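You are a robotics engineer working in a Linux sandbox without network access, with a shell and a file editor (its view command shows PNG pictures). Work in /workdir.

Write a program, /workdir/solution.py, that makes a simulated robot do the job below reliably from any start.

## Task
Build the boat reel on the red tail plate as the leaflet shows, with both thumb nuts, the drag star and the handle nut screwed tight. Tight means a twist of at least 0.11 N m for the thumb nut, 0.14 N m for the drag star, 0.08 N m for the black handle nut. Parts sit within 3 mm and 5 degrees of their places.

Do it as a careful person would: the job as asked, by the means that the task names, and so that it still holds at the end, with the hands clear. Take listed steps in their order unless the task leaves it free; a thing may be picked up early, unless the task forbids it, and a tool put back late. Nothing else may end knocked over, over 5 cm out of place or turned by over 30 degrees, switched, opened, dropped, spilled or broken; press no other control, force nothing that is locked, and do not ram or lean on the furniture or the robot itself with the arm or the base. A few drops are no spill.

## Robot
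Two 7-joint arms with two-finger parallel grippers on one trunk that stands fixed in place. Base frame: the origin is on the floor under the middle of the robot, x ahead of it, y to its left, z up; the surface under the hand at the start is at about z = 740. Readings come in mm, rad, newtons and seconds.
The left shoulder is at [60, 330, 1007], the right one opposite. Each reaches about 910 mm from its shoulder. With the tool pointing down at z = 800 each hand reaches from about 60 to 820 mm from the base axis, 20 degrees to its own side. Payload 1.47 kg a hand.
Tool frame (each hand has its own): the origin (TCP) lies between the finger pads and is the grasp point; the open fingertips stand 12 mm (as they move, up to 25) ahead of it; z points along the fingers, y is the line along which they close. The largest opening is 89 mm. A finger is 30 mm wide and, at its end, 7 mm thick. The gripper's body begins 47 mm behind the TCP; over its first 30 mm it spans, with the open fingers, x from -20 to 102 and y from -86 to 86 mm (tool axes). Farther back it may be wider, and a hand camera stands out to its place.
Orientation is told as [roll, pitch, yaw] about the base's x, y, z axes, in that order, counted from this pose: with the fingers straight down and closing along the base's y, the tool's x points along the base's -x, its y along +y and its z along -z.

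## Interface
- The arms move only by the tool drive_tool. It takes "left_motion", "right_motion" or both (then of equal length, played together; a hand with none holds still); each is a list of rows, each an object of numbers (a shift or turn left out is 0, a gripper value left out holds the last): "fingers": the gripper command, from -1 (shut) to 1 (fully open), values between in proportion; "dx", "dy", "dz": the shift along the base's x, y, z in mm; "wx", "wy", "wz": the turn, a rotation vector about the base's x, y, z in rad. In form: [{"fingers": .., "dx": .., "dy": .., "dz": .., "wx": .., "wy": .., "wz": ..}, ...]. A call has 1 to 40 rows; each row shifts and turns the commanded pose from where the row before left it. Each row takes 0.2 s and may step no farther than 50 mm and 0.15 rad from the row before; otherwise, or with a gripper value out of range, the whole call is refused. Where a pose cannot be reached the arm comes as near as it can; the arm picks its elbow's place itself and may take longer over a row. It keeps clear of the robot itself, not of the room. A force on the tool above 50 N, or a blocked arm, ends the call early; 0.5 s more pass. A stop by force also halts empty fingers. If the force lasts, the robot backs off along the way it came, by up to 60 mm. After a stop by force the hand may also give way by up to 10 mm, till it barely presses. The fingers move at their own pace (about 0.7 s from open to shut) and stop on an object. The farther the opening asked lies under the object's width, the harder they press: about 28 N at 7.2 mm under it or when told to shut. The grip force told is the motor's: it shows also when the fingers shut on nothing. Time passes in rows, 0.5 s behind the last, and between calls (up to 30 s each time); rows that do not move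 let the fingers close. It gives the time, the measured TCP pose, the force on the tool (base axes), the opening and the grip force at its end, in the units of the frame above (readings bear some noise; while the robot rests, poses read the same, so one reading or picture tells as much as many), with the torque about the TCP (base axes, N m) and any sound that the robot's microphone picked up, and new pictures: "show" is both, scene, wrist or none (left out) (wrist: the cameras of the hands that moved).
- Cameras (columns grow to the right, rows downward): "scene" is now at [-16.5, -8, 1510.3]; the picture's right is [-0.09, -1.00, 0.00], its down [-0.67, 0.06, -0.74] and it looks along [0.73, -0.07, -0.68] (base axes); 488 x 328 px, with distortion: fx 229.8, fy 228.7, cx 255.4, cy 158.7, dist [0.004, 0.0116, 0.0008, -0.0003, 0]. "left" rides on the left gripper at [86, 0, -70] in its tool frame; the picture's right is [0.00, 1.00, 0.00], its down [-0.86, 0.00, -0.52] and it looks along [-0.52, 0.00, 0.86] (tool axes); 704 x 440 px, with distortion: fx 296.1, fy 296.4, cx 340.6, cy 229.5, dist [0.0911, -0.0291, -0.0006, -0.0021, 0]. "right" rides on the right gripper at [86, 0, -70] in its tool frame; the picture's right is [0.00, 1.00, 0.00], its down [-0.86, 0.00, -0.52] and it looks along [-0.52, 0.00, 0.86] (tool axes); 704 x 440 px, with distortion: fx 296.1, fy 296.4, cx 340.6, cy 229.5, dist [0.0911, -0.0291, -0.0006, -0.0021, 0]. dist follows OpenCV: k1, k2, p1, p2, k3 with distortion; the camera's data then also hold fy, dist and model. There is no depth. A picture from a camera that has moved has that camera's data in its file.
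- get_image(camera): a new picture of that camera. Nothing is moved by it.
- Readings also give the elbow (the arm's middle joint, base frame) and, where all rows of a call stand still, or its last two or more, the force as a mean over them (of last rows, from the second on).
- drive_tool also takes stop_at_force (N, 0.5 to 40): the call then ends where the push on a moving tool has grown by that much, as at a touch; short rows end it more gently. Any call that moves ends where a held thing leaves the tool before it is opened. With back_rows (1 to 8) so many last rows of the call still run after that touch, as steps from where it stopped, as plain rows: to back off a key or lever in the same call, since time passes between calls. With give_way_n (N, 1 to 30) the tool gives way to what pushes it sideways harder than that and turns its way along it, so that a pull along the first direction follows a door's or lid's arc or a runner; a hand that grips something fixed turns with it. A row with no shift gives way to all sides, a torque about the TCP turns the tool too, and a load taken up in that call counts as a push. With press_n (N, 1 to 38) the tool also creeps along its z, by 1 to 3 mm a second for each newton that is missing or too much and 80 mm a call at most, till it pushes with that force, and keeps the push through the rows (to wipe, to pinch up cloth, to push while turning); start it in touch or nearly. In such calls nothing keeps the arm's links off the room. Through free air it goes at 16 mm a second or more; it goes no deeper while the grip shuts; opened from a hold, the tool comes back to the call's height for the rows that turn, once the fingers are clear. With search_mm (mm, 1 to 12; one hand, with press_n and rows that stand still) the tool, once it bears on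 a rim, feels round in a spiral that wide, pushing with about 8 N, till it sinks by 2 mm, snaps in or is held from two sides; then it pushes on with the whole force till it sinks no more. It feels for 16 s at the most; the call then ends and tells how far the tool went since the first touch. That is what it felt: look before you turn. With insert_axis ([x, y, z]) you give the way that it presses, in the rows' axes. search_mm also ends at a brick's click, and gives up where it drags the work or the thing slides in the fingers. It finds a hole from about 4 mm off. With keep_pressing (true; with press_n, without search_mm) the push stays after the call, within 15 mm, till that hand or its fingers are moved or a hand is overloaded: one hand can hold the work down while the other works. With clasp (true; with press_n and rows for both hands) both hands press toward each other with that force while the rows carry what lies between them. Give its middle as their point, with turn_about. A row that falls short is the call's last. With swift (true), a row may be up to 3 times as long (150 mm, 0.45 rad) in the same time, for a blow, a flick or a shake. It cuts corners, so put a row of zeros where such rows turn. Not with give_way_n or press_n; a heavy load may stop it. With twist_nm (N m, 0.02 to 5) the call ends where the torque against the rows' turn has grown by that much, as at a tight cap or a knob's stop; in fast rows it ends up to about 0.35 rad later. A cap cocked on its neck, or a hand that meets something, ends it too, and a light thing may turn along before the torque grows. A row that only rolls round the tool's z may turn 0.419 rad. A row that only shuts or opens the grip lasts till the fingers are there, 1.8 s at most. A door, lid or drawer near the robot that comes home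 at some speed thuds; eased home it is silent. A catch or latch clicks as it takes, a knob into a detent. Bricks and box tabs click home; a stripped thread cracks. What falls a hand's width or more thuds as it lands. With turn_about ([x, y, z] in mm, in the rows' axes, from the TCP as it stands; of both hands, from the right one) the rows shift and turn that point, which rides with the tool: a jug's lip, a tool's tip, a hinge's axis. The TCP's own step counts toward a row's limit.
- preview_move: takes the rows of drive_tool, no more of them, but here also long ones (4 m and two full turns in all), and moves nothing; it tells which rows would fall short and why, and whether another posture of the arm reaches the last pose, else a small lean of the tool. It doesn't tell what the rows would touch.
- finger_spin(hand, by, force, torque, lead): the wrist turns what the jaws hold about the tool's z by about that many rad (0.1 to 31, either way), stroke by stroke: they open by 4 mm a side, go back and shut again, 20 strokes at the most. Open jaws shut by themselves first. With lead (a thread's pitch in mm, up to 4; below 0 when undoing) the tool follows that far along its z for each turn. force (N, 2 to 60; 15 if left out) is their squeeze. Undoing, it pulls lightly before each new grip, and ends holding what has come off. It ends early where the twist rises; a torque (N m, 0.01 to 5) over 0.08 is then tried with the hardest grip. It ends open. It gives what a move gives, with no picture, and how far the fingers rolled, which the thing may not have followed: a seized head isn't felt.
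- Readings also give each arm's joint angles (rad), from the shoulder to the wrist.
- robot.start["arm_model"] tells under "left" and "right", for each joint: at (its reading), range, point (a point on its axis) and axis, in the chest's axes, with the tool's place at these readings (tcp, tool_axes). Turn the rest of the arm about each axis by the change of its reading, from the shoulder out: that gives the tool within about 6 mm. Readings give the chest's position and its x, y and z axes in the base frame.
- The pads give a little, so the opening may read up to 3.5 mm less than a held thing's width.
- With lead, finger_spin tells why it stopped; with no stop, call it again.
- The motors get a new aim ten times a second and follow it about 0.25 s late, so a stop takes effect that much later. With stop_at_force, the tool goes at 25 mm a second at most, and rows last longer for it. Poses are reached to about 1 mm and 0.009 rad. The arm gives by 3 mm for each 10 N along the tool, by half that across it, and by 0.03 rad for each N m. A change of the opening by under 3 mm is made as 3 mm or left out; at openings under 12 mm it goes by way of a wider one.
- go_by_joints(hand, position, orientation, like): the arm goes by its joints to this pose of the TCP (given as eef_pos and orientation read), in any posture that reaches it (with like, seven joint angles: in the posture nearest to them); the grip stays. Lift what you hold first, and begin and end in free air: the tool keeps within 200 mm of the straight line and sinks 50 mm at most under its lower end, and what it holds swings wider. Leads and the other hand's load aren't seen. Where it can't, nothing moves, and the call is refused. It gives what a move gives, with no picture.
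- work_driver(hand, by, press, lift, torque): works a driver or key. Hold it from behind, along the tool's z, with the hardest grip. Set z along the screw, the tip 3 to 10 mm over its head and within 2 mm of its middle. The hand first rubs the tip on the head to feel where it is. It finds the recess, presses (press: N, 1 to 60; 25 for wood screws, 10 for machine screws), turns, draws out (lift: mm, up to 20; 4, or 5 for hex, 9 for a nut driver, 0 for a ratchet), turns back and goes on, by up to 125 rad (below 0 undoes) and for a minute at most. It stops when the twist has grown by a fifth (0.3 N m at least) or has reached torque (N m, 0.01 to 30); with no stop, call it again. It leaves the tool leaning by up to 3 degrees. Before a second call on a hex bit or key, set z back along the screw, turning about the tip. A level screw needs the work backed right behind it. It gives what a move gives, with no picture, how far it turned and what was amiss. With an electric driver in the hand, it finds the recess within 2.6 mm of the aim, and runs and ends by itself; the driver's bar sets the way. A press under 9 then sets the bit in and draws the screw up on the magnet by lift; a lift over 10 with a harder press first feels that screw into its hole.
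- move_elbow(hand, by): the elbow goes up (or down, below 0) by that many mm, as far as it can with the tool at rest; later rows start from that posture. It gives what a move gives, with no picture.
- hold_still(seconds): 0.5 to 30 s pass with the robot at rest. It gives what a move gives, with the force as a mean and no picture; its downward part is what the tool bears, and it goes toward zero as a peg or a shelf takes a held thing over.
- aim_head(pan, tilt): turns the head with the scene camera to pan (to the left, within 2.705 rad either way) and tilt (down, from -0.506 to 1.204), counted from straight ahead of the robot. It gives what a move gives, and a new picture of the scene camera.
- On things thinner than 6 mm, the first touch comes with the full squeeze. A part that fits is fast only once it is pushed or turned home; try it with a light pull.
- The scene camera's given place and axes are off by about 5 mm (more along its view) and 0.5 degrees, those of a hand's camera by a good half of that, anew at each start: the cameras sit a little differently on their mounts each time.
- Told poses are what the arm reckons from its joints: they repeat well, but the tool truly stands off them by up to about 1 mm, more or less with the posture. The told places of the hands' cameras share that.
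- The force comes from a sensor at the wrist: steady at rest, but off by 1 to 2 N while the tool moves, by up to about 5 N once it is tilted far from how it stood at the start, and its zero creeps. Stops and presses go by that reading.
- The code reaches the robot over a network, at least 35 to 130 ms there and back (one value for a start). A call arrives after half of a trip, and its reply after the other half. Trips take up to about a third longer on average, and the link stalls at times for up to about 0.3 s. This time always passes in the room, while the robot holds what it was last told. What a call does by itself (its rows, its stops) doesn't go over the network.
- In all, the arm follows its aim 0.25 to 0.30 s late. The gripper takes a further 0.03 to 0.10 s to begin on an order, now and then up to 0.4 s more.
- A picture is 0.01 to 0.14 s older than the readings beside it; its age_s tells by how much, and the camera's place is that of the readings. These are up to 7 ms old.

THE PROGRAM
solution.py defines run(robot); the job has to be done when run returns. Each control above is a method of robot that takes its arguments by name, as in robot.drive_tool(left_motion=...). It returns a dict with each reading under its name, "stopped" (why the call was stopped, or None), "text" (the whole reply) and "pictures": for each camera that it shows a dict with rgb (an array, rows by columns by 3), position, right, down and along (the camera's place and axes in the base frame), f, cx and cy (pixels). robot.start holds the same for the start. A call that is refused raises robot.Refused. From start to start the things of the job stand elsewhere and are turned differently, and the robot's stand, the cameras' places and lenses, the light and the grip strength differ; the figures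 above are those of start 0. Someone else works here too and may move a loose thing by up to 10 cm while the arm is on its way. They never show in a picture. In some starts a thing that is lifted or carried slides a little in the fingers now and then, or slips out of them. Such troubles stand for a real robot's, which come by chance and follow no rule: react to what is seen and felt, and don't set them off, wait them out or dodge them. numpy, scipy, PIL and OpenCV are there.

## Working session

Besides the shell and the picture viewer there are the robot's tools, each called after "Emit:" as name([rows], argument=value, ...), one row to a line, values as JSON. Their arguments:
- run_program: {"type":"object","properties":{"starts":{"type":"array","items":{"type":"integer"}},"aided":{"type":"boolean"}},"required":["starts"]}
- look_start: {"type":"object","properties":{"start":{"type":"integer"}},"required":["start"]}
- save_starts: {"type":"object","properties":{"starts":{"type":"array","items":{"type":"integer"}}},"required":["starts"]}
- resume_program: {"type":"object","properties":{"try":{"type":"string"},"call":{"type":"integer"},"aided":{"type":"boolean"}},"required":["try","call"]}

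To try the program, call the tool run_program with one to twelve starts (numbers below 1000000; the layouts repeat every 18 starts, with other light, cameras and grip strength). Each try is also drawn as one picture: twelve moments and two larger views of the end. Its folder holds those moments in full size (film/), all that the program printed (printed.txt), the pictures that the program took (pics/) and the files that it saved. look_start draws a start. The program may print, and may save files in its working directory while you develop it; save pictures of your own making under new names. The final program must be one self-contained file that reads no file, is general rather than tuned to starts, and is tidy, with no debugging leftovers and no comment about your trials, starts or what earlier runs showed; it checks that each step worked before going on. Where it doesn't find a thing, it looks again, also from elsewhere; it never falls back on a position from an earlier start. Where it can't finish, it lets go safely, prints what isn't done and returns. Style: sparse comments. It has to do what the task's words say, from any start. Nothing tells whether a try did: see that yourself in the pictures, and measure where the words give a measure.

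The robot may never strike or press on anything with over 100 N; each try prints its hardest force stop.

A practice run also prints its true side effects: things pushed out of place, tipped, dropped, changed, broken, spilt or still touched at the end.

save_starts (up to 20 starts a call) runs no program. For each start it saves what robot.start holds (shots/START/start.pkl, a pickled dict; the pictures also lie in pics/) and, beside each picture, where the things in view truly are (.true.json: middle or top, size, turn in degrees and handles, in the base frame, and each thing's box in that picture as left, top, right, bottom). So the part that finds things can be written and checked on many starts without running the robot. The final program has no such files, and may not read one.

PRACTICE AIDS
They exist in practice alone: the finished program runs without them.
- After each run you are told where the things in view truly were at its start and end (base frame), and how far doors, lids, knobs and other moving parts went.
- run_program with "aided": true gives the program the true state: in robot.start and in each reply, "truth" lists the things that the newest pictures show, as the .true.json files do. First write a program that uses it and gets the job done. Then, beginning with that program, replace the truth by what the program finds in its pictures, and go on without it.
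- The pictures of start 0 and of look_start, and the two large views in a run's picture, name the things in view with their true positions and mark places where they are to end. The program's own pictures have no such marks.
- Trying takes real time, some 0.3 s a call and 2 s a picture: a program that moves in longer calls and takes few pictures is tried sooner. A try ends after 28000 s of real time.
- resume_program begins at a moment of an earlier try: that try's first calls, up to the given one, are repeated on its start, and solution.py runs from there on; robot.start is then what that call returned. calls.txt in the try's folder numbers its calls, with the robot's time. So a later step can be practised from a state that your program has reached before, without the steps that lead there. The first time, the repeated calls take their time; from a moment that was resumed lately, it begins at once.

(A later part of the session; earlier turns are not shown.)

```bash
cd /workdir; cat src/a_geometry.py src/b_models.py
```

```text
"""Builds the boat reel on its tail plate with two arms, guided by the hand cameras and by touch."""
import copy
import itertools
from collections import namedtuple
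from functools import cached_property, partial

import cv2
import numpy as np
from numpy import pi
from numpy.linalg import inv, norm
from scipy.spatial.transform import Rotation

TABLE = 740.0
BOARD = 12.0
UP = np.array([0.0, 0.0, 1.0])


# ---------------------------------------------------------------- poses

def pose(place=(0, 0, 0), axes=np.eye(3)):
    T = np.eye(4)
    T[:3, :3], T[:3, 3] = axes, place
    return T


def shift(x=0.0, y=0.0, z=0.0):
    return pose((x, y, z))


def turn(x=0.0, y=0.0, z=0.0):
    return pose(axes=cv2.Rodrigues(np.array([x, y, z], float))[0])


def apply(T, points):
    return np.asarray(points) @ T[:3, :3].T + T[:3, 3]


def turn_of(T):
    return Rotation.from_matrix(T[:3, :3]).as_rotvec()


def twist_of(T):
    return np.r_[T[:3, 3], turn_of(T)]


def from_twist(twist):
    return shift(*twist[:3]) @ turn(*twist[3:])


def about(point, T):
    return shift(*point) @ T @ shift(*-np.asarray(point))


def yaw_of(T):
    return np.arctan2(T[1, 0], T[0, 0])


def tilt_of(T):
    return np.arccos(np.clip(T[2, 2], -1, 1))


def wrap(angle):
    return (angle + pi) % (2 * pi) - pi


def ramp(x, zero, one):
    return np.clip((x - zero) / (one - zero), 0, 1)


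def unit(v):
    return v / np.maximum(norm(v, axis=-1, keepdims=True), 1e-9)


# ---------------------------------------------------------------- shapes

STEEL, BRASS, BLACK, RED, CREAM, SLATE, PINE, HOLE = COLOURS = range(8)
DIRECTIONS = np.array([[np.sqrt(1 - z * z) * np.cos(2.4 * i), np.sqrt(1 - z * z) * np.sin(2.4 * i), z]
                       for i, z in enumerate(np.linspace(-0.99, 0.99, 120))])


class Prism:
    """A convex outline (anticlockwise) drawn out from z0 to z1."""

    def __init__(self, outline, z0, z1, colour, T=np.eye(4)):
        a = np.array(outline, float)
        b = np.roll(a, -1, 0)
        n = len(a)
        along = np.c_[unit(b - a), np.zeros(n)]
        out = np.cross(along, UP)
        heights = np.linspace(z0, z1, int((z1 - z0) / 2) + 3)[1:-1]
        edges, skin = [], []
        for i in range(n):
            length = norm(b[i] - a[i])
            count = max(1, round(length / 2))
            for u in (np.arange(count) + 0.5) / count:
                x, y = a[i] + u * (b[i] - a[i])
                edges += [[(x, y, z0), along[i], out[i], -UP], [(x, y, z1), along[i], out[i], UP]]
                skin += [[x, y, z, *out[i], length / count * (z1 - z0) / len(heights)] for z in heights]
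            edges += [[(*a[i], z), UP, out[i - 1], out[i]] for z in heights]
        step = np.clip(np.ptp(a, axis=0).min() / 6, 1, 3)
        grid = np.mgrid[a[:, 0].min() + step / 2:a[:, 0].max():step, a[:, 1].min() + step / 2:a[:, 1].max():step]
        grid = grid.reshape(2, -1).T
        limits = (out[:, :2] * a).sum(1)
        for x, y in grid[(grid @ out[:, :2].T < limits).all(1)]:
            skin += [[x, y, z0, 0, 0, -1, step ** 2], [x, y, z1, 0, 0, 1, step ** 2]]
        R = T[:3, :3]
        skin = np.array(skin)
        self.colour = colour
        self.corners = apply(T, np.r_[np.c_[a, np.full(n, z0)], np.c_[a, np.full(n, z1)]])
        self.normals = np.r_[out, [UP, -UP]] @ R.T
        self.limits = np.r_[limits, z1, -z0] + self.normals @ T[:3, 3]
        self.edges = np.array(edges) @ R.T
        self.edges[:, 0] += T[:3, 3]
        self.skin = np.c_[apply(T, skin[:, :3]), skin[:, 3:6] @ R.T, skin[:, 6]]

    def holds(self, points):
        return (points @ self.normals.T < self.limits).all(1)


def rod(x, y, diameter, z0, z1, colour):
    n = 2 * int(7 + diameter / 4)
    angles = np.arange(n) * 2 * pi / n
    radius = diameter / (1 + np.cos(pi / n))
    return Prism(np.c_[x + radius * np.cos(angles), y + radius * np.sin(angles)], z0, z1, colour)


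def bore(x, y, diameter, z0, z1):
    return rod(x, y, diameter, z0 - 0.05, z1 + 0.05, HOLE)


def block(x0, x1, y0, y1, z0, z1, colour):
    return Prism([(x0, y0), (x1, y0), (x1, y1), (x0, y1)], z0, z1, colour)


class Shape:
    """A union of prisms, with samples of its edges (point, direction, two face normals) and of its skin."""

    def __init__(self, *prisms):
        self.prisms = prisms
        self.normals = np.concatenate([p.normals for p in prisms]).astype(np.float32)
        self.limits = np.concatenate([p.limits for p in prisms]).astype(np.float32)
        self.firsts = np.cumsum([0] + [len(p.limits) for p in prisms[:-1]])
        self.colours = np.array([p.colour for p in prisms])
        self.corners = np.concatenate([p.corners for p in prisms if p.colour != HOLE])
        self.centre = (self.corners.min(0) + self.corners.max(0)) / 2
        self.radius = norm(self.corners - self.centre, axis=1).max()
        edges, skin, owners = [], [], []
        for i, p in enumerate(prisms):
            e, s = p.edges, p.skin
            across = 0.2 * (e[:, 2] - e[:, 3])
            for q in prisms:
                if q is not p:
                    buried = q.holds(e[:, 0] + 0.02 * (e[:, 2] + e[:, 3]))
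                    if q.colour == p.colour:
                        buried |= q.holds(e[:, 0] + across) | q.holds(e[:, 0] - across)
                    e, across = e[~buried], across[~buried]
                    s = s[~q.holds(s[:, :3] + (0.02 if prisms.index(q) > i else -0.02) * s[:, 3:6])]
            edges.append(e)
            owners.append(np.full(len(e), i))
            skin.append(np.c_[s, np.full(len(s), p.colour)])
        mix = np.random.default_rng(0).permutation
        order = mix(sum(map(len, edges)))
        self.edges, self.owners = np.concatenate(edges)[order], np.concatenate(owners)[order]
        self.skin = mix(np.concatenate(skin))
        self.mouths = []
        for p in prisms:
            low, high = p.corners.min(0), p.corners.max(0)
            for z, side in [(low[2], -1), (high[2], 1)] * (p.colour == HOLE):
                middle = np.r_[(low + high)[:2] / 2, z]
                if not any(q.holds(middle[None])[0] for q in prisms if q is not p):
                    self.mouths.append((middle, (high - low)[0] / 2, side))

    @cached_property
    def cloud(self):
        """Points all over the shape, to keep clear of."""
        points = np.r_[self.edges[:, 0], self.skin[:, :3]]
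        cells = np.round(points / (10 if self.radius > 200 else 2))
        return points[np.unique(cells, axis=0, return_index=True)[1]]

    @cached_property
    def patches(self):
        """An even spread of skin samples, and the area that each shows toward each of DIRECTIONS."""
        skin = self.skin[(self.skin[:, 7] != HOLE) | (abs(self.skin[:, 5]) > 0.5)]
        keys = np.c_[skin[:, :3], 0.3 * self.radius * skin[:, 3:6], 99 * (skin[:, 7] == HOLE)]
        gap, owner, chosen = np.full(len(skin), np.inf), np.zeros(len(skin), int), []
        for k in range(220):
            distance = norm(keys - keys[gap.argmax()], axis=1)
            owner[distance < gap], gap = k, np.minimum(gap, distance)
        for k in np.unique(owner):
            group = np.flatnonzero(owner == k)
            chosen.append(group[norm(keys[group] - keys[group].mean(0), axis=1).argmin()])
        area = np.bincount(owner, skin[:, 6] * np.where(skin[:, 7] == HOLE, 3, 1))[owner[chosen]]
        seen = [self.cast(np.eye(4), eye, skin[chosen, :3] - eye)[0] > 0.999 for eye in 1000 * DIRECTIONS]
        return skin[chosen].astype(np.float32), (np.array(seen) * area).astype(np.float32)

    def cast(self, T, eye, rays):
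        """Where each ray (as a share of its length) first meets the shape, and the colour there."""
        depth, colour = np.full(len(rays), np.inf), np.full(len(rays), -1)
        eye, rays = apply(inv(T), eye), rays @ T[:3, :3]
        near = norm(np.cross(unit(rays), self.centre - eye), axis=1) < self.radius
        if near.any():
            rate = self.normals @ rays[near].T.astype(np.float32) + np.float32(1e-9)
            t = (self.limits - self.normals @ eye.astype(np.float32))[:, None] / rate
            enter = np.maximum.reduceat(np.where(rate < 0, t, -np.inf), self.firsts)
            leave = np.minimum.reduceat(np.where(rate > 0, t, np.inf), self.firsts)
            enter[(enter > leave) | (enter < 0)] = np.inf
            depth[near], colour[near] = enter.min(0), self.colours[enter.argmin(0)]
        return depth, np.where(np.isinf(depth), -1, colour)

# ---------------------------------------------------------------- the kit, in mm, each part as it sits in the reel

STUDS = [(-39.0, 0.0), (39.0, 0.0)]
FOOT_RODS = [(-18.0, 34.6), (18.0, 34.6)]
SHAFT = (0.0, -23.0)

JIG = Shape(block(-69.7, 69.7, -69.7, 69.7, 0.5, 11.4, SLATE),
            *[rod(s * x, y, 9.3, 11.4, 22.7, CREAM) for x, y in [(37.2, 37.4), (45.4, -26.1), (11.6, -54.8)]
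              for s in (-1, 1)])
TAIL = Shape(rod(0, 0, 94, 2, 13.6, RED), block(-5.9, 5.9, -58.8, -46, 2, 9, STEEL),
             rod(0, -40, 11, 13.6, 57.6, STEEL), rod(0, 0, 4.3, 13.6, 75.6, STEEL),
             *[rod(*p, 4.5, 13.6, 89.4, STEEL) for p in STUDS], *[rod(*p, 4.3, 13.6, 65, STEEL) for p in FOOT_RODS])
SPOOL = Shape(rod(0, 0, 58.4, 0.5, 2, STEEL), rod(0, 0, 50.6, 2, 40.5, BRASS), rod(0, 0, 58.4, 40.5, 42, STEEL),
              bore(0, 0, 7, 0.5, 42))
FOOT = Shape(rod(-18, 0, 10.6, 0, 44, STEEL), rod(18, 0, 10.6, 0, 44, STEEL), block(-17, 17, 4, 8.5, 4, 40, STEEL),
             Prism([(-38, 18), (-28, 14.8), (-12, 13), (12, 13), (28, 14.8), (38, 18),
                    (38, 26), (28, 29.2), (12, 31), (-12, 31), (-28, 29.2), (-38, 26)], -11.5, -8.5, STEEL, turn(x=pi / 2)),
             bore(-18, 0, 5.1, 0, 44), bore(18, 0, 5.1, 0, 44))
PILLAR = Shape(rod(0, 0, 11.8, 0, 43.7, STEEL), bore(0, 0, 5.1, 0, 43.7))
BRIDGE = Shape(rod(0, 0, 94, 0.8, 3.6, STEEL), rod(*SHAFT, 7.5, 3.6, 48, STEEL), rod(*SHAFT, 5.5, 48, 69, STEEL),
               *[bore(*p, 4.8, 0.8, 3.6) for p in [(0, 0)] + STUDS + FOOT_RODS])
PINION = Shape(rod(0, 0, 13.4, 0, 12, STEEL), bore(0, 0, 4.8, 0, 12))
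GEAR = Shape(rod(0, 0, 31.6, 0, 8, BRASS), bore(0, 0, 8, 0, 8))
WASHER = Shape(rod(0, 0, 26.8, 0.3, 2.6, BLACK), bore(0, 0, 8, 0.3, 2.6))
SPACER = Shape(rod(0, 0, 24.2, 0, 2, BRASS), rod(0, 0, 14.2, 2, 21, BRASS), bore(0, 0, 8, 0, 21))
COVER = Shape(rod(0, 0, 93.6, 0, 19.6, RED), rod(*SHAFT, 24.3, 19.6, 28.5, RED), rod(0, 3.7, 16.4, 19.6, 30, STEEL),
              bore(*SHAFT, 15, 0, 28.5), *[bore(*p, 4.8, 0, 19.6) for p in STUDS])
THUMB_NUT = Shape(rod(0, 0, 17.6, 0, 9.5, BRASS), bore(0, 0, 4.9, 0, 9.5))
STAR = Shape(*[Prism([(0, -5.5), (27.5, -2.9), (27.5, 2.9), (0, 5.5)], 0.3, 8.7, STEEL, turn(z=0.4 * pi * k))
               for k in range(5)], rod(0, 0, 18.6, 0.3, 8.7, STEEL), bore(0, 0, 8, 0.3, 8.7))
CRANK = Shape(rod(0, 0, 16, 0, 10.4, STEEL), rod(28, 0, 18, 0, 11, STEEL), block(-55, 28, -5.2, 5.2, 0, 4.6, STEEL),
              rod(-51, 0, 17, 6, 33.5, CREAM), bore(0, 0, 6, 0, 10.4))
CAP_NUT = Shape(rod(0, 0, 17.3, 0, 12, BLACK), rod(0, 0, 12.5, 12, 14.8, BLACK), bore(0, 0, 5.8, 0, 5))
STAND = Shape(JIG.prisms[0], rod(0, 0, 94, 14, 25.6, RED))
LEAFLET = Shape(Prism([(-96.5, 0), (96.5, 0), (0, 265)], -210, 210, CREAM, turn(x=pi / 2)))
LEAFLET_ROOM = Shape(Prism([(-101, 0), (101, 0), (5, 275), (-5, 275)], -216, 216, CREAM, turn(x=pi / 2)))


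def plank(pegs, top):
    return Shape(block(-100, 100, -135, 135, 0, BOARD, PINE), *[rod(*p, 4.5, BOARD, top, PINE) for p in pegs])


PLANKS = {1: plank([(47, -19), (47, -85), (-32, 93), (-70, 93), (-70, 27), (-68, -13)], 36),
          -1: plank([(58, -15), (-68, 53), (-68, -3), (-68, -53), (-68, -103)], 23)}


Thread = namedtuple("Thread", "pitch travel least twist")     # least: the twist asked for; twist: the one aimed at


class Part:
    """A part, its seat on the tail plate and the line along its z where the pads may bear."""

    def __init__(self, name, shape, seat, tip, grip, width, closing=None, spins=0, flips=False, thread=None):
        self.name, self.shape, self.seat = name, shape, shift(*seat)
        self.tip = tip              # height of the rod's tip that it goes over
        self.grip = grip            # x, y, lowest z, highest z
        self.width = width
        self.closing = closing      # directions that it may be gripped along; None for any
        self.spins = spins          # how many turns about z look alike; 0 for all
        self.flips = flips          # whether either end may be up
        self.thread = thread
        self.pace = 2 * pi / len(closing) if spins == 5 else 0.01     # the turn from one grip on it to the next
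        self.blind = len(shape.mouths) == 1
        self.settles = 0 if spins == 1 else np.degrees(np.arctan2(width / 2, shape.centre[2])) * 0.6
        self.flip = about(shape.centre, turn(y=pi))
        self.pose = None

    def grip_frame(self, closing):
        """The frame on the grip line whose y is this closing direction; a star is held by two of its tips."""
        frame = shift(*self.grip[:2]) @ turn(z=closing - pi / 2)
        return frame @ shift(x=6.5 * np.sin(5 * closing)) if self.shape is STAR else frame

    def alike(self, A, B):
        """Whether two poses are much the same but for the part's symmetries."""
        if norm(apply(A, self.shape.centre) - apply(B, self.shape.centre)) > 5:
            return False
        T = inv(A) @ B
        if self.flips and T[2, 2] < 0:
            T = T @ self.flip
        return tilt_of(T) < 0.3 and (not self.spins or abs(wrap(yaw_of(T) * self.spins)) < 0.3 * self.spins)


def kit():
    star_sides = pi / 2 + pi / 5 * np.arange(10)
    return [Part("spool", SPOOL, (0, 0, 14), 76, (0, 0, 28, 42), 58, flips=True),
            Part("foot", FOOT, (0, 34.6, 14), 65, (0, 0, 0, 44), 46.6, [0, pi], 1, True),
            *[Part("pillar", PILLAR, (*p, 14), 90, (0, 0, 0, 44), 12, flips=True) for p in STUDS[::-1]],
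            Part("bridge plate", BRIDGE, (0, 0, 58), 90, (*SHAFT, 8, 46), 7.5, spins=1),
            Part("pinion", PINION, (0, 0, 62), 76, (0, 0, 0, 12), 13.4, flips=True),
            Part("main gear", GEAR, (*SHAFT, 62), 127, (0, 0, 0, 8), 32, flips=True),
            Part("drag washer", WASHER, (*SHAFT, 70), 127, (0, 0, 0, 3), 27, flips=True),
            Part("spacer", SPACER, (*SHAFT, 73), 127, (0, 0, 5, 21), 14.2),
            Part("side cover", COVER, (0, 0, 62), 127, (*SHAFT, 20, 29), 24.5, spins=1),
            *[Part("thumb nut", THUMB_NUT, (*p, 82), 90, (0, 0, 0, 9.5), 18, flips=True, thread=Thread(0.75, 4.7, 0.11, 0.14))
              for p in STUDS[::-1]],
            Part("drag star", STAR, (*SHAFT, 94), 127, (0, 0, 0, 9), 54, star_sides, 5, True,
                 Thread(1.2, 7.5, 0.14, 0.2)),
            Part("crank", CRANK, (*SHAFT, 106), 127, (0, 0, 2, 11), 16, [pi / 2, -pi / 2], 1),
            Part("handle nut", CAP_NUT, (*SHAFT, 117), 127, (0, 0, 0, 12), 17.6, thread=Thread(1.0, 8.5, 0.08, 0.12))]
```

```bash
cd /workdir; cat src/c_vision.py src/d_finding.py
```

```text
# ---------------------------------------------------------------- seeing

def tip_of(opening):
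    """How far the fingertips stand ahead of the TCP."""
    return np.interp(opening, [0, 13, 21.4, 34.3, 43.9, 56.1, 66.7, 77.9, 88.8],
                     [24.3, 25, 25, 24.5, 23.6, 21.8, 19.4, 16.2, 12.3])


FINGER = Shape(block(-15, 15, 0, 7, -40, 0, BLACK), block(-11, 11, 7, 13.5, -42, -6, BLACK),
               block(-19, 19, 2, 24, -56, -36, BLACK), block(-19, 19, 10, 50, -80, -46, BLACK))


def fingers_at(tool, opening):
    return [(FINGER, tool @ turn(z=a) @ shift(0, opening / 2, tip_of(opening))) for a in (0, pi)]


class Camera:
    """A hand camera: straightens its pictures and keeps the correction to its told place."""

    def __init__(self, picture):
        self.size = picture["rgb"].shape[1::-1]
        self.told_focal = np.array([picture["f"], picture["fy"]])
        self.middle = np.array([picture["cx"], picture["cy"]])
        K = np.array([[picture["f"], 0, picture["cx"]], [0, picture["fy"], picture["cy"]], [0, 0, 1]])
        self.maps = cv2.initUndistortRectifyMap(K, np.array(picture["dist"]), None, K, self.size, cv2.CV_32FC1)
        self.valid = cv2.erode(cv2.remap(np.ones(self.size[::-1], np.uint8), *self.maps, cv2.INTER_NEAREST),
                               np.ones((7, 7)), borderValue=0) > 0
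        self.fix, self.white = np.zeros(7), np.zeros(3)

    def balance(self, views):
        """Sets the white point by the bare wood of the table's near side."""
        spots = np.mgrid[350:500:10, -500:500:10, TABLE:TABLE + 1].reshape(3, -1).T
        wood = [sample(v.rgb, v.project(spots[v.shows(spots)])[:, None])[:, 0] for v in views]
        tones = np.log(np.concatenate(wood) + 6.0)
        light = tones.mean(1, keepdims=True)
        self.white = np.median(tones - light, axis=0) + np.median(light) - [0.24, 0, -0.245]


class View:
    def __init__(self, camera, picture, tool, opening):
        self.camera, self.tool, self.fingers = camera, tool, fingers_at(tool, opening)
        straight = cv2.remap(picture["rgb"], *camera.maps, cv2.INTER_CUBIC, borderMode=cv2.BORDER_REPLICATE)
        self.rgb = cv2.GaussianBlur(straight, None, 0.6)
        self.told = pose(picture["position"], np.array([picture["right"], picture["down"], picture["along"]]).T)
        self.place()

    def place(self):
        self.pose = self.told @ from_twist(self.camera.fix[:6])
        self.eye = self.pose[:3, 3]
        self.focal = self.camera.told_focal * (1 + self.camera.fix[6])

    def project(self, points):
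        c = (points - self.eye) @ self.pose[:3, :3]
        return c[..., :2] / np.maximum(c[..., 2:], 1) * self.focal + self.camera.middle

    def rays(self, pixels):
        return np.c_[(pixels - self.camera.middle) / self.focal, np.ones(len(pixels))] @ self.pose[:3, :3].T

    def shows(self, points, blockers=()):
        u, v = np.clip(self.project(points), 0, np.array(self.camera.size) - 1).astype(int).T
        seen = self.camera.valid[v, u]
        for shape, T in [*self.fingers, *blockers]:
            rays = points[seen] - self.eye
            seen[seen] = shape.cast(T, self.eye, rays)[0] > 1 - 0.7 / norm(rays, axis=1)
        return seen

    @cached_property
    def colours(self):
        """How well each pixel matches each colour, from -100 to 100."""
        r, g, b = cv2.split(np.log(self.rgb + np.float32(6)) - self.camera.white.astype(np.float32))
        red, blue, light = r - g, b - g, (r + g + b) / 3
        warmth, hue = (red - blue) / 2, (red + blue) / 2
        tint = np.hypot(warmth, 1.5 * hue)
        dip = cv2.morphologyEx(light, cv2.MORPH_BLACKHAT, np.ones((9, 9)))
        match = {STEEL: ramp(tint, 0.15, 0.08) * ramp(light, -0.7, -0.3),
                 BRASS: ramp(blue, -0.45, -0.62),
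                 BLACK: ramp(tint + 0.05 * np.maximum(light, -0.7), 0.15, 0.1) * ramp(light, 0.25, -0.05),
                 RED: ramp(hue, 0.04, 0.1),
                 CREAM: ramp(warmth, 0.19, 0.13) * ramp(abs(hue), 0.09, 0.05) * ramp(light, -0.5, -0.1),
                 SLATE: ramp(warmth, 0.03, -0.03) * ramp(light, 0.6, 0.3),
                 PINE: ramp(hue, -0.015, -0.05) * ramp(blue, -0.62, -0.45),
                 HOLE: 0.5 + 0.5 * np.maximum(ramp(light, -1.2, -1.8), ramp(dip, 0.3, 0.8))}
        return np.dstack([(200 * match[c] - 100).astype(np.int8) for c in COLOURS])

    def cover(self, things, margin=2):
        """The pixels taken up by these things."""
        mask = np.zeros(self.rgb.shape[:2], np.uint8)
        for shape, T in things:
            for prism in shape.prisms:
                outline = np.clip(self.project(apply(T, prism.corners)), -20000, 20000)
                cv2.fillConvexPoly(mask, cv2.convexHull(np.rint(outline).astype(np.int32)), 1)
        return cv2.dilate(mask, np.ones((2 * margin + 1,) * 2)) > 0


def sample(image, pixels):
    return cv2.remap(image, pixels.astype(np.float32), None, cv2.INTER_LINEAR, borderMode=cv2.BORDER_REPLICATE)


class Trace:
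    """The visible edges of a shape in one view, with the picture's contrast along a short line across each."""

    def __init__(self, view, shape, T, blockers, reach):
        eye = apply(inv(T), view.eye)
        point, along, n1, n2 = shape.edges.transpose(1, 0, 2)
        sight = unit(eye - point)
        f1, f2 = (n1 * sight).sum(1), (n2 * sight).sum(1)
        outline = (f1 > 0) != (f2 > 0)
        chosen = np.flatnonzero(outline | (f1 > 0.1) & (f2 > 0.1) & ((n1 * n2).sum(1) < 0.5))
        chosen = chosen[:500]
        points = apply(T, point[chosen])
        pixels = view.project(points)
        step = view.project(points + 0.1 * along[chosen] @ T[:3, :3].T) - pixels
        normals = unit(step[:, ::-1] * [1, -1])
        self.count = len(chosen)
        seen = view.shows(points, [(shape, T), *blockers])
        if seen.any():
            depth = (points[seen] - view.eye) @ view.pose[:3, 2]
            beside = [view.eye + view.rays(pixels[seen] + s * normals[seen]) * depth[:, None] for s in (-3, 3)]
            seen[seen] = view.shows(beside[0], blockers) & view.shows(beside[1], blockers)
        self.view, self.index = view, chosen[seen]
        self.points, self.pixels, self.normals = points[seen], pixels[seen], normals[seen]
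        self.span = np.minimum(norm(step[seen], axis=1) * 20 / 3, 1)
        self.offsets = np.arange(-reach, reach + 0.1, 0.5)
        self.contrast = np.zeros((0, len(self.offsets)))
        if seen.any():
            lines = self.pixels[:, None] + np.arange(-reach - 0.5, reach + 0.6, 0.5)[:, None] * self.normals[:, None]
            side = self.normals[:, None, ::-1] * [1, -1]
            tones = np.log(sum(sample(view.rgb, lines + s * side) / 3 for s in (-1, 0, 1)) + 25)
            change = tones[:, 2:] - tones[:, :-2]
            grey = change.mean(2, keepdims=True)
            self.contrast = np.sqrt(grey[..., 0] ** 2 + 4 * ((change - grey) ** 2).sum(2))

    def slopes(self, frame):
        """How far each edge moves in the picture per twist of the shape in this frame."""
        view = self.view
        c = (self.points - view.eye) @ view.pose[:3, :3]
        g = self.normals * view.focal / c[:, 2:]
        g = np.c_[g, -(g * c[:, :2]).sum(1) / c[:, 2]] @ view.pose[:3, :3].T @ frame[:3, :3]
        return np.c_[g, np.cross(apply(inv(frame), self.points), g)]

    def pull(self, moved, blur):
        """Where the nearby contrast draws each edge, and how much that is to be trusted."""
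        power = self.contrast ** 2
        peak = np.zeros_like(power)
        peak[:, 1:-1] = power[:, 1:-1] * (power[:, 1:-1] >= np.maximum(power[:, 2:], power[:, :-2]))
        bend = np.zeros_like(power)
        bend[:, 1:-1] = (power[:, 2:] - power[:, :-2]) / (2 * power[:, 1:-1] - power[:, 2:] - power[:, :-2] + 1e-9) / 4
        at = self.offsets + np.clip(bend, -0.25, 0.25)
        weight = peak / (peak + 0.012) * np.exp(-0.5 * ((at - moved[:, None]) / blur) ** 2)
        total = weight.sum(1)
        return (weight * at).sum(1) / (total + 1e-9), total / (total + 0.3) * self.span


def refine(shape, T, views, spread, blockers=(), reaches=(6, 3, 3), frame=None, riders=()):
    """Moves a shape and its riders onto their edges; spread is the uncertainty along and about the frame's axes."""
    if frame is None:
        frame = shift(*apply(T, shape.centre))
    local, prior = inv(frame) @ T, np.diag(1 / np.square(spread))
    for reach in reaches:
        group = [(s, frame @ local @ inv(T) @ P) for s, P in [(shape, T), *riders]]
        traces = [Trace(view, *thing, [*blockers, *group[:i], *group[i + 1:]], reach + 2)
                  for view in views for i, thing in enumerate(group)]
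        traces = [trace for trace in traces if len(trace.index)]
        if not traces:
            break
        slopes = [t.slopes(frame) for t in traces]
        J = np.concatenate(slopes)
        so_far, step = twist_of(local @ inv(T) @ frame), np.zeros(6)
        for blur in np.linspace(reach / 2, max(reach / 4, 0.9), 5):
            target, weight = np.concatenate([t.pull(s @ step, blur) for t, s in zip(traces, slopes)], axis=1)
            weight *= 0.5
            step = np.linalg.solve(J.T @ (J * weight[:, None]) + prior, J.T @ (weight * target) - prior @ so_far)
        local = from_twist(step) @ local
    return frame @ local


def calibrate(views, things):
    """Finds each camera's true seat from views of the same things, given as (shape, pose, spread)."""
    cameras = list(dict.fromkeys(v.camera for v in views))
    spread = np.r_[np.tile([3, 3, 3, 0.008, 0.008, 0.008, 0.01], len(cameras)), np.ravel([t[2] for t in things])]
    state = np.r_[np.ravel([c.fix for c in cameras]), np.zeros(6 * len(things))]
    first, prior = 7 * len(cameras), np.diag(spread ** -2.0)
    for reach in (14, 10, 7, 5, 3, 3, 0):
        poses = [T @ from_twist(x) for (_, T, _), x in zip(things, state[first:].reshape(-1, 6))]
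        for camera, fix in zip(cameras, state[:first].reshape(-1, 7)):
            camera.fix = fix.copy()
        for view in views:
            view.place()
        if not reach:
            return poses
        placed = [(t[0], T) for t, T in zip(things, poses)]
        traces, slopes = [], []
        for view, (i, (shape, T)) in itertools.product(views, enumerate(placed)):
            trace = Trace(view, shape, T, placed[:i] + placed[i + 1:], reach + 2)
            J, k = np.zeros((len(trace.index), len(state))), 7 * cameras.index(view.camera)
            J[:, k:k + 6] = -trace.slopes(view.pose)
            J[:, k + 6] = ((trace.pixels - view.camera.middle) * trace.normals).sum(1)
            J[:, first + 6 * i:first + 6 * i + 6] = trace.slopes(T)
            traces.append(trace)
            slopes.append(J)
        J, step = np.concatenate(slopes), np.zeros(len(state))
        for blur in np.linspace(reach / 2, max(reach / 4, 1.2), 6):
            target, weight = np.concatenate([t.pull(s @ step, blur) for t, s in zip(traces, slopes)], axis=1)
            weight *= 0.1
            step = np.linalg.solve(J.T @ (J * weight[:, None]) + prior, J.T @ (weight * target) - prior @ state)
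        state += step

# ---------------------------------------------------------------- finding

class Sight:
    """Views of a place, less the pixels that lie off the working area or that known things account for."""

    def __init__(self, views, area, things=()):
        self.views, self.area, self.things, self.free = list(views), area, [], []
        for view in views:
            rays = view.rays(np.mgrid[:view.camera.size[1]:4, :view.camera.size[0]:4].reshape(2, -1)[::-1].T + 1.5)
            ground = view.eye + rays * ((TABLE - view.eye[2]) / np.minimum(rays[:, 2:], -1e-3))
            inside = ((ground[:, :2] > area[0]) & (ground[:, :2] < area[1])).all(1)
            inside = cv2.resize(inside.reshape(-1, view.camera.size[0] // 4).astype(np.uint8), view.camera.size) > 0
            self.free.append(view.camera.valid & inside & ~view.cover(view.fingers, 4))
        self.explain(*things)

    def explain(self, *things):
        self.things += things
        self.free = [free & ~view.cover(things) for view, free in zip(self.views, self.free)]

    def of(self, point, radius, count=4):
        """The few views that show this place best, as (view, free pixels)."""
        ring = point + radius * DIRECTIONS
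        ranked = []
        for view, free in zip(self.views, self.free):
            u, v = np.clip(view.project(ring), 0, np.array(view.camera.size) - 1).astype(int).T
            if free[v, u].mean() > 0.25:
                ranked.append((free[v, u].mean() / norm(view.eye - point), view, free))
        return [r[1:] for r in sorted(ranked, key=lambda r: -r[0])[:count]]

    def blobs(self, colour):
        """Unexplained patches of a colour, as (area in mm2, view, pixels), the largest first."""
        found = []
        for view, free in zip(self.views, self.free):
            mask = ((view.colours[..., colour] > 40) & free).astype(np.uint8)
            mask = cv2.morphologyEx(mask, cv2.MORPH_OPEN, np.ones((2, 2)))
            _, labels, stats, middles = cv2.connectedComponentsWithStats(mask)
            for k in np.flatnonzero(stats[1:, 4] > 30) + 1:
                depth = (TABLE + 20 - view.eye[2]) / view.rays(middles[k:k + 1])[0, 2]
                pixels = np.argwhere(labels == k)[::1 + stats[k, 4] // 400, ::-1]
                found.append((stats[k, 4] * (depth / view.focal[0]) ** 2, view, pixels))
        return sorted(found, key=lambda blob: -blob[0])


def guesses(view, pixels, count, rng):
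    """Places in space behind some of these pixels."""
    middle = pixels.mean(0)
    picked = middle + (pixels[rng.integers(len(pixels), size=count)] - middle) * rng.uniform(0, 1, (count, 1))
    rays = view.rays(picked + rng.normal(size=(count, 2)) * 2)
    return view.eye + rays * ((TABLE + rng.uniform(4, 45, (count, 1)) - view.eye[2]) / rays[:, 2:])


def attitudes(count, lean, rng):
    """Random attitudes that lean by no more than this angle."""
    angles = rng.uniform(-pi, pi, (count, 3))
    angles[:, 1] = np.arccos(rng.uniform(np.cos(lean), 1, count))
    return Rotation.from_euler("zyz", angles).as_matrix()


def colour_fit(shape, axes, places, shown):
    """For many poses: the area whose colour fits less that which doesn't, and the whole area that is judged."""
    patches, areas = shape.patches
    points = np.c_[patches[:, :3] - shape.centre, np.ones(len(patches))].astype(np.float32).T
    normals, colour = patches[:, 3:6].T, patches[:, 7].astype(np.int32)
    rising = axes[:, 2].astype(np.float32) @ normals
    score, whole = np.zeros(len(axes)), np.zeros(len(axes))
    for view, free in shown:
        width, height = view.camera.size
        lens = np.array([[view.focal[0], 0, view.camera.middle[0] + 0.5],
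                         [0, view.focal[1], view.camera.middle[1] + 0.5], [0, 0, 1]]) @ view.pose[:3, :3].T
        offsets = places - view.eye
        matrices = (lens @ np.concatenate([axes, offsets[..., None]], axis=2)).astype(np.float32)
        u, v, w = matrices.transpose(1, 0, 2) @ points
        w = np.maximum(w, 1)
        pixel = np.clip(v / w, 0, height - 1).astype(np.int32) * width + np.clip(u / w, 0, width - 1).astype(np.int32)
        toward = -unit(offsets).astype(np.float32)
        local = np.einsum("nij,ni->nj", axes, toward).astype(np.float32)
        facing = local @ normals
        weight = np.maximum(facing, 0) * areas[(local @ DIRECTIONS.T).argmax(1)] * free.take(pixel)
        # Steel shows its own colour only where it mirrors the room rather than the table.
        weight *= np.where(colour == STEEL, ramp(2 * facing * rising - toward[:, 2:], -0.2, 0.2), np.float32(1))
        score += (weight * view.colours.take(pixel * len(COLOURS) + colour)).sum(1) / 100
        whole += weight @ (colour != HOLE)
    return score, whole


def hole_fit(shape, axes, places, views):
    """For many poses: how much darker than their rims those holes look that face a camera."""
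    ring = np.array([[np.cos(a), np.sin(a), 0] for a in np.arange(8) * pi / 4])
    score = np.zeros(len(axes))
    for (middle, radius, side), view in itertools.product(shape.mouths, views):
        spots = np.r_[0.4 * radius * ring, (radius + 2) * ring] + middle - shape.centre
        spots = spots @ axes.transpose(0, 2, 1) + places[:, None]
        light = np.log(sample(view.rgb, view.project(spots)).mean(2) + 6)
        depth = np.sort(light[:, 8:], axis=1)[:, 1] - light[:, :8].mean(1)
        facing = side * (axes[:, :, 2] * unit(view.eye - places)).sum(1)
        score += ramp(facing, 0.15, 0.4) * (np.clip(depth, 0, 0.8) - 0.2) * view.shows(spots[:, 0])
    return score


def edge_fit(shape, T, views, blockers=()):
    """The share of a shape's visible edges that the pictures bear out, and how many were looked at."""
    hits, count = 0.0, 0.0
    for view in views:
        trace = Trace(view, shape, T, blockers, 3)
        hits += trace.pull(np.zeros(len(trace.index)), 0.9)[1].sum()
        count += 0.77 * trace.span.sum()
    return hits / (count + 3), count


def search(shape, shown, places, lean, rng, chains=14):
    """The poses that fit the colours best, grown from guesses at the shape's middle; the best first."""
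    corners = (shape.corners - shape.centre)[::1 + len(shape.corners) // 100]
    freedom, brood = (np.ones(3), 40) if lean else (UP, 24)

    def judge(axes, places):
        lowest = (axes[:, 2] @ corners.T).min(1)
        places[:, 2] = np.clip(places[:, 2], TABLE - 1 - lowest, TABLE + 21 - lowest)
        return colour_fit(shape, axes, places, shown)[0]

    axes, places = attitudes(len(places), lean, rng), places.copy()
    scores = judge(axes, places)
    best = np.argsort(-scores)[:chains]
    for stride in (0.3, 0.25, 0.2, 0.15, 0.11, 0.08, 0.06, 0.04, 0.03):
        jolt = rng.normal(size=(2, brood * len(best), 3)) * rng.uniform(0, stride, (2, brood * len(best), 1))
        jolt[:, ::brood] = 0
        axes = Rotation.from_rotvec(1.5 * jolt[0] * freedom).as_matrix() @ np.repeat(axes[best], brood, 0)
        places = np.repeat(places[best], brood, 0) + jolt[1] * (shape.radius + 10)
        scores = judge(axes, places)
        best = scores.reshape(-1, brood).argmax(1) + brood * np.arange(len(best))
        best = best[np.argsort(-scores[best])[:max(chains // 2, len(best) - 1)]]
    return [pose(places[i], axes[i]) @ shift(*-shape.centre) for i in best if scores[i] > 0]


def level(shape, T, height=None):
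    """The same pose stood upright, with its foot at this height."""
    T = about(apply(T, shape.centre), turn(*unit(np.cross(T[:3, 2], UP)) * tilt_of(T))) @ T
    return T if height is None else shift(z=height - T[2, 3]) @ T


def find_fixture(shape, colour, sight, rng, side=0):
    """The pose of a large thing that stands on the table, from the largest patches of its colour."""
    places = [guesses(view, pixels, 500, rng) for area, view, pixels in sight.blobs(colour) if area > 1500]
    places = [p for p in places if side * (p[:, 1].mean() - np.mean(sight.area, 0)[1]) >= 0][:3]
    if not places:
        return None
    places = np.concatenate(places) + rng.normal(size=(500 * len(places), 3)) * shape.radius / 5
    shown = sight.of(np.median(places, 0), shape.radius / 2, 8)
    for T in search(shape, shown, places, 0, rng)[:1]:
        T = refine(shape, level(shape, T, TABLE), [view for view, _ in shown], [20, 20, 0.1, 1e-4, 1e-4, 0.2],
                   sight.things, (14, 8, 4, 3))
        return T if abs(yaw_of(T)) < pi / 2 else T @ turn(z=pi)


class Match:
    """A pose of a part, drawn onto the edges in the views, with how well it accounts for them."""

    def __init__(self, part, T, shown, blockers, reaches=(5, 3)):
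        shape, views = part.shape, [view for view, _ in shown]
        self.upright = tilt_of(T) < 0.01
        lean = 1e-4 if self.upright else 0.1
        spin = 0.1 if part.spins else lean
        T = refine(shape, T, views, [2, 2, 2, lean, lean, spin], blockers, reaches)
        for height in (TABLE, TABLE + BOARD):
            if self.upright and abs(T[2, 3] - height) < 4:
                T = refine(shape, level(shape, T, height), views, [2, 2, 0.01, lean, lean, spin], blockers, (3,))
        if part.flips and T[2, 2] < 0:
            T = T @ part.flip
        self.part, self.pose, self.middle = part, T, apply(T, shape.centre)
        score, whole = colour_fit(shape, T[None, :3, :3], self.middle[None], shown)
        self.score, self.fill = score[0] / len(views), score[0] / (whole[0] + 5)
        self.holes = hole_fit(shape, T[None, :3, :3], self.middle[None], views)[0]
        self.edges, self.seen = edge_fit(shape, T, views, blockers)
        self.merit = max(self.score, 1) ** 0.5 * self.edges * (1.2 if self.upright else 1)
        if part.blind:
            self.merit *= np.exp(np.clip(self.holes, -1, 1) / 2)
        self.sound = self.fill > 0.3 and self.edges > 0.45


def matches(part, shown, places, blockers, rng, each=1):
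    """The best few upright, leaning and other poses of a part at these places."""
    found, shape, views = [], part.shape, [view for view, _ in shown]
    for lean, share in ((0, 0.3), (0.8, 0.4), (pi, 1)):
        kept = []
        for T in search(shape, shown, places[:int(share * len(places))], lean, rng):
            if len(kept) < each and not any(part.alike(T, other) for other in kept):
                kept.append(T)
        for T in kept:
            match = Match(part, T, shown, blockers)
            if part.spins == 1 and norm(shape.centre[:2]) < 1:
                turns = Rotation.from_rotvec(np.arange(0, 2 * pi, 0.025)[:, None] * UP).as_matrix()
                match = Match(part, by_holes(shape, match.pose[:3, :3] @ turns, match.middle, views, rng), shown, blockers)
            found.append(match)
    if part.blind and found:
        middle = max(found, key=lambda m: m.merit).middle
        found.append(Match(part, by_holes(shape, attitudes(4000, pi, rng), middle, views, rng), shown, blockers, (2,)))
    return sorted(found, key=lambda m: -m.merit)


def by_holes(shape, axes, middle, views, rng):
    """Of these attitudes about a known middle, the one that puts the holes on dark spots."""
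    places = middle + rng.normal(size=(len(axes), 3)) * 0.3
    best = hole_fit(shape, axes, places, views).argmax()
    return pose(places[best], axes[best]) @ shift(*-shape.centre)


def identify(parts, sight, rng):
    """Gives these parts their poses, accounting for the largest patches of colour first."""
    blobs = [(*blob, colour) for colour in (RED, BRASS, STEEL, BLACK) for blob in sight.blobs(colour)]
    tried = []
    for _, view, pixels, colour in sorted(blobs, key=lambda blob: -blob[0]):
        free = sight.free[sight.views.index(view)][pixels[:, 1], pixels[:, 0]]
        kinds = {p.name: p for p in parts if p.pose is None and colour in p.shape.colours}
        if free.mean() < 0.4 or free.sum() < 30 or not kinds:
            continue
        places = guesses(view, pixels[free], 2000, rng)
        middle = np.median(places, 0)
        shown = sight.of(middle, 20)
        if sum(norm(middle - other) < 20 for other in tried) >= 3 or len(shown) < 2:
            continue
        tried.append(middle)
        found = [m for part in kinds.values() for m in matches(part, shown, places, sight.things, rng)]
        best = max((m for m in found if m.sound), key=lambda m: m.merit, default=None)
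        if best:
            best.part.pose = best.pose
            sight.explain((best.part.shape, best.pose))
```

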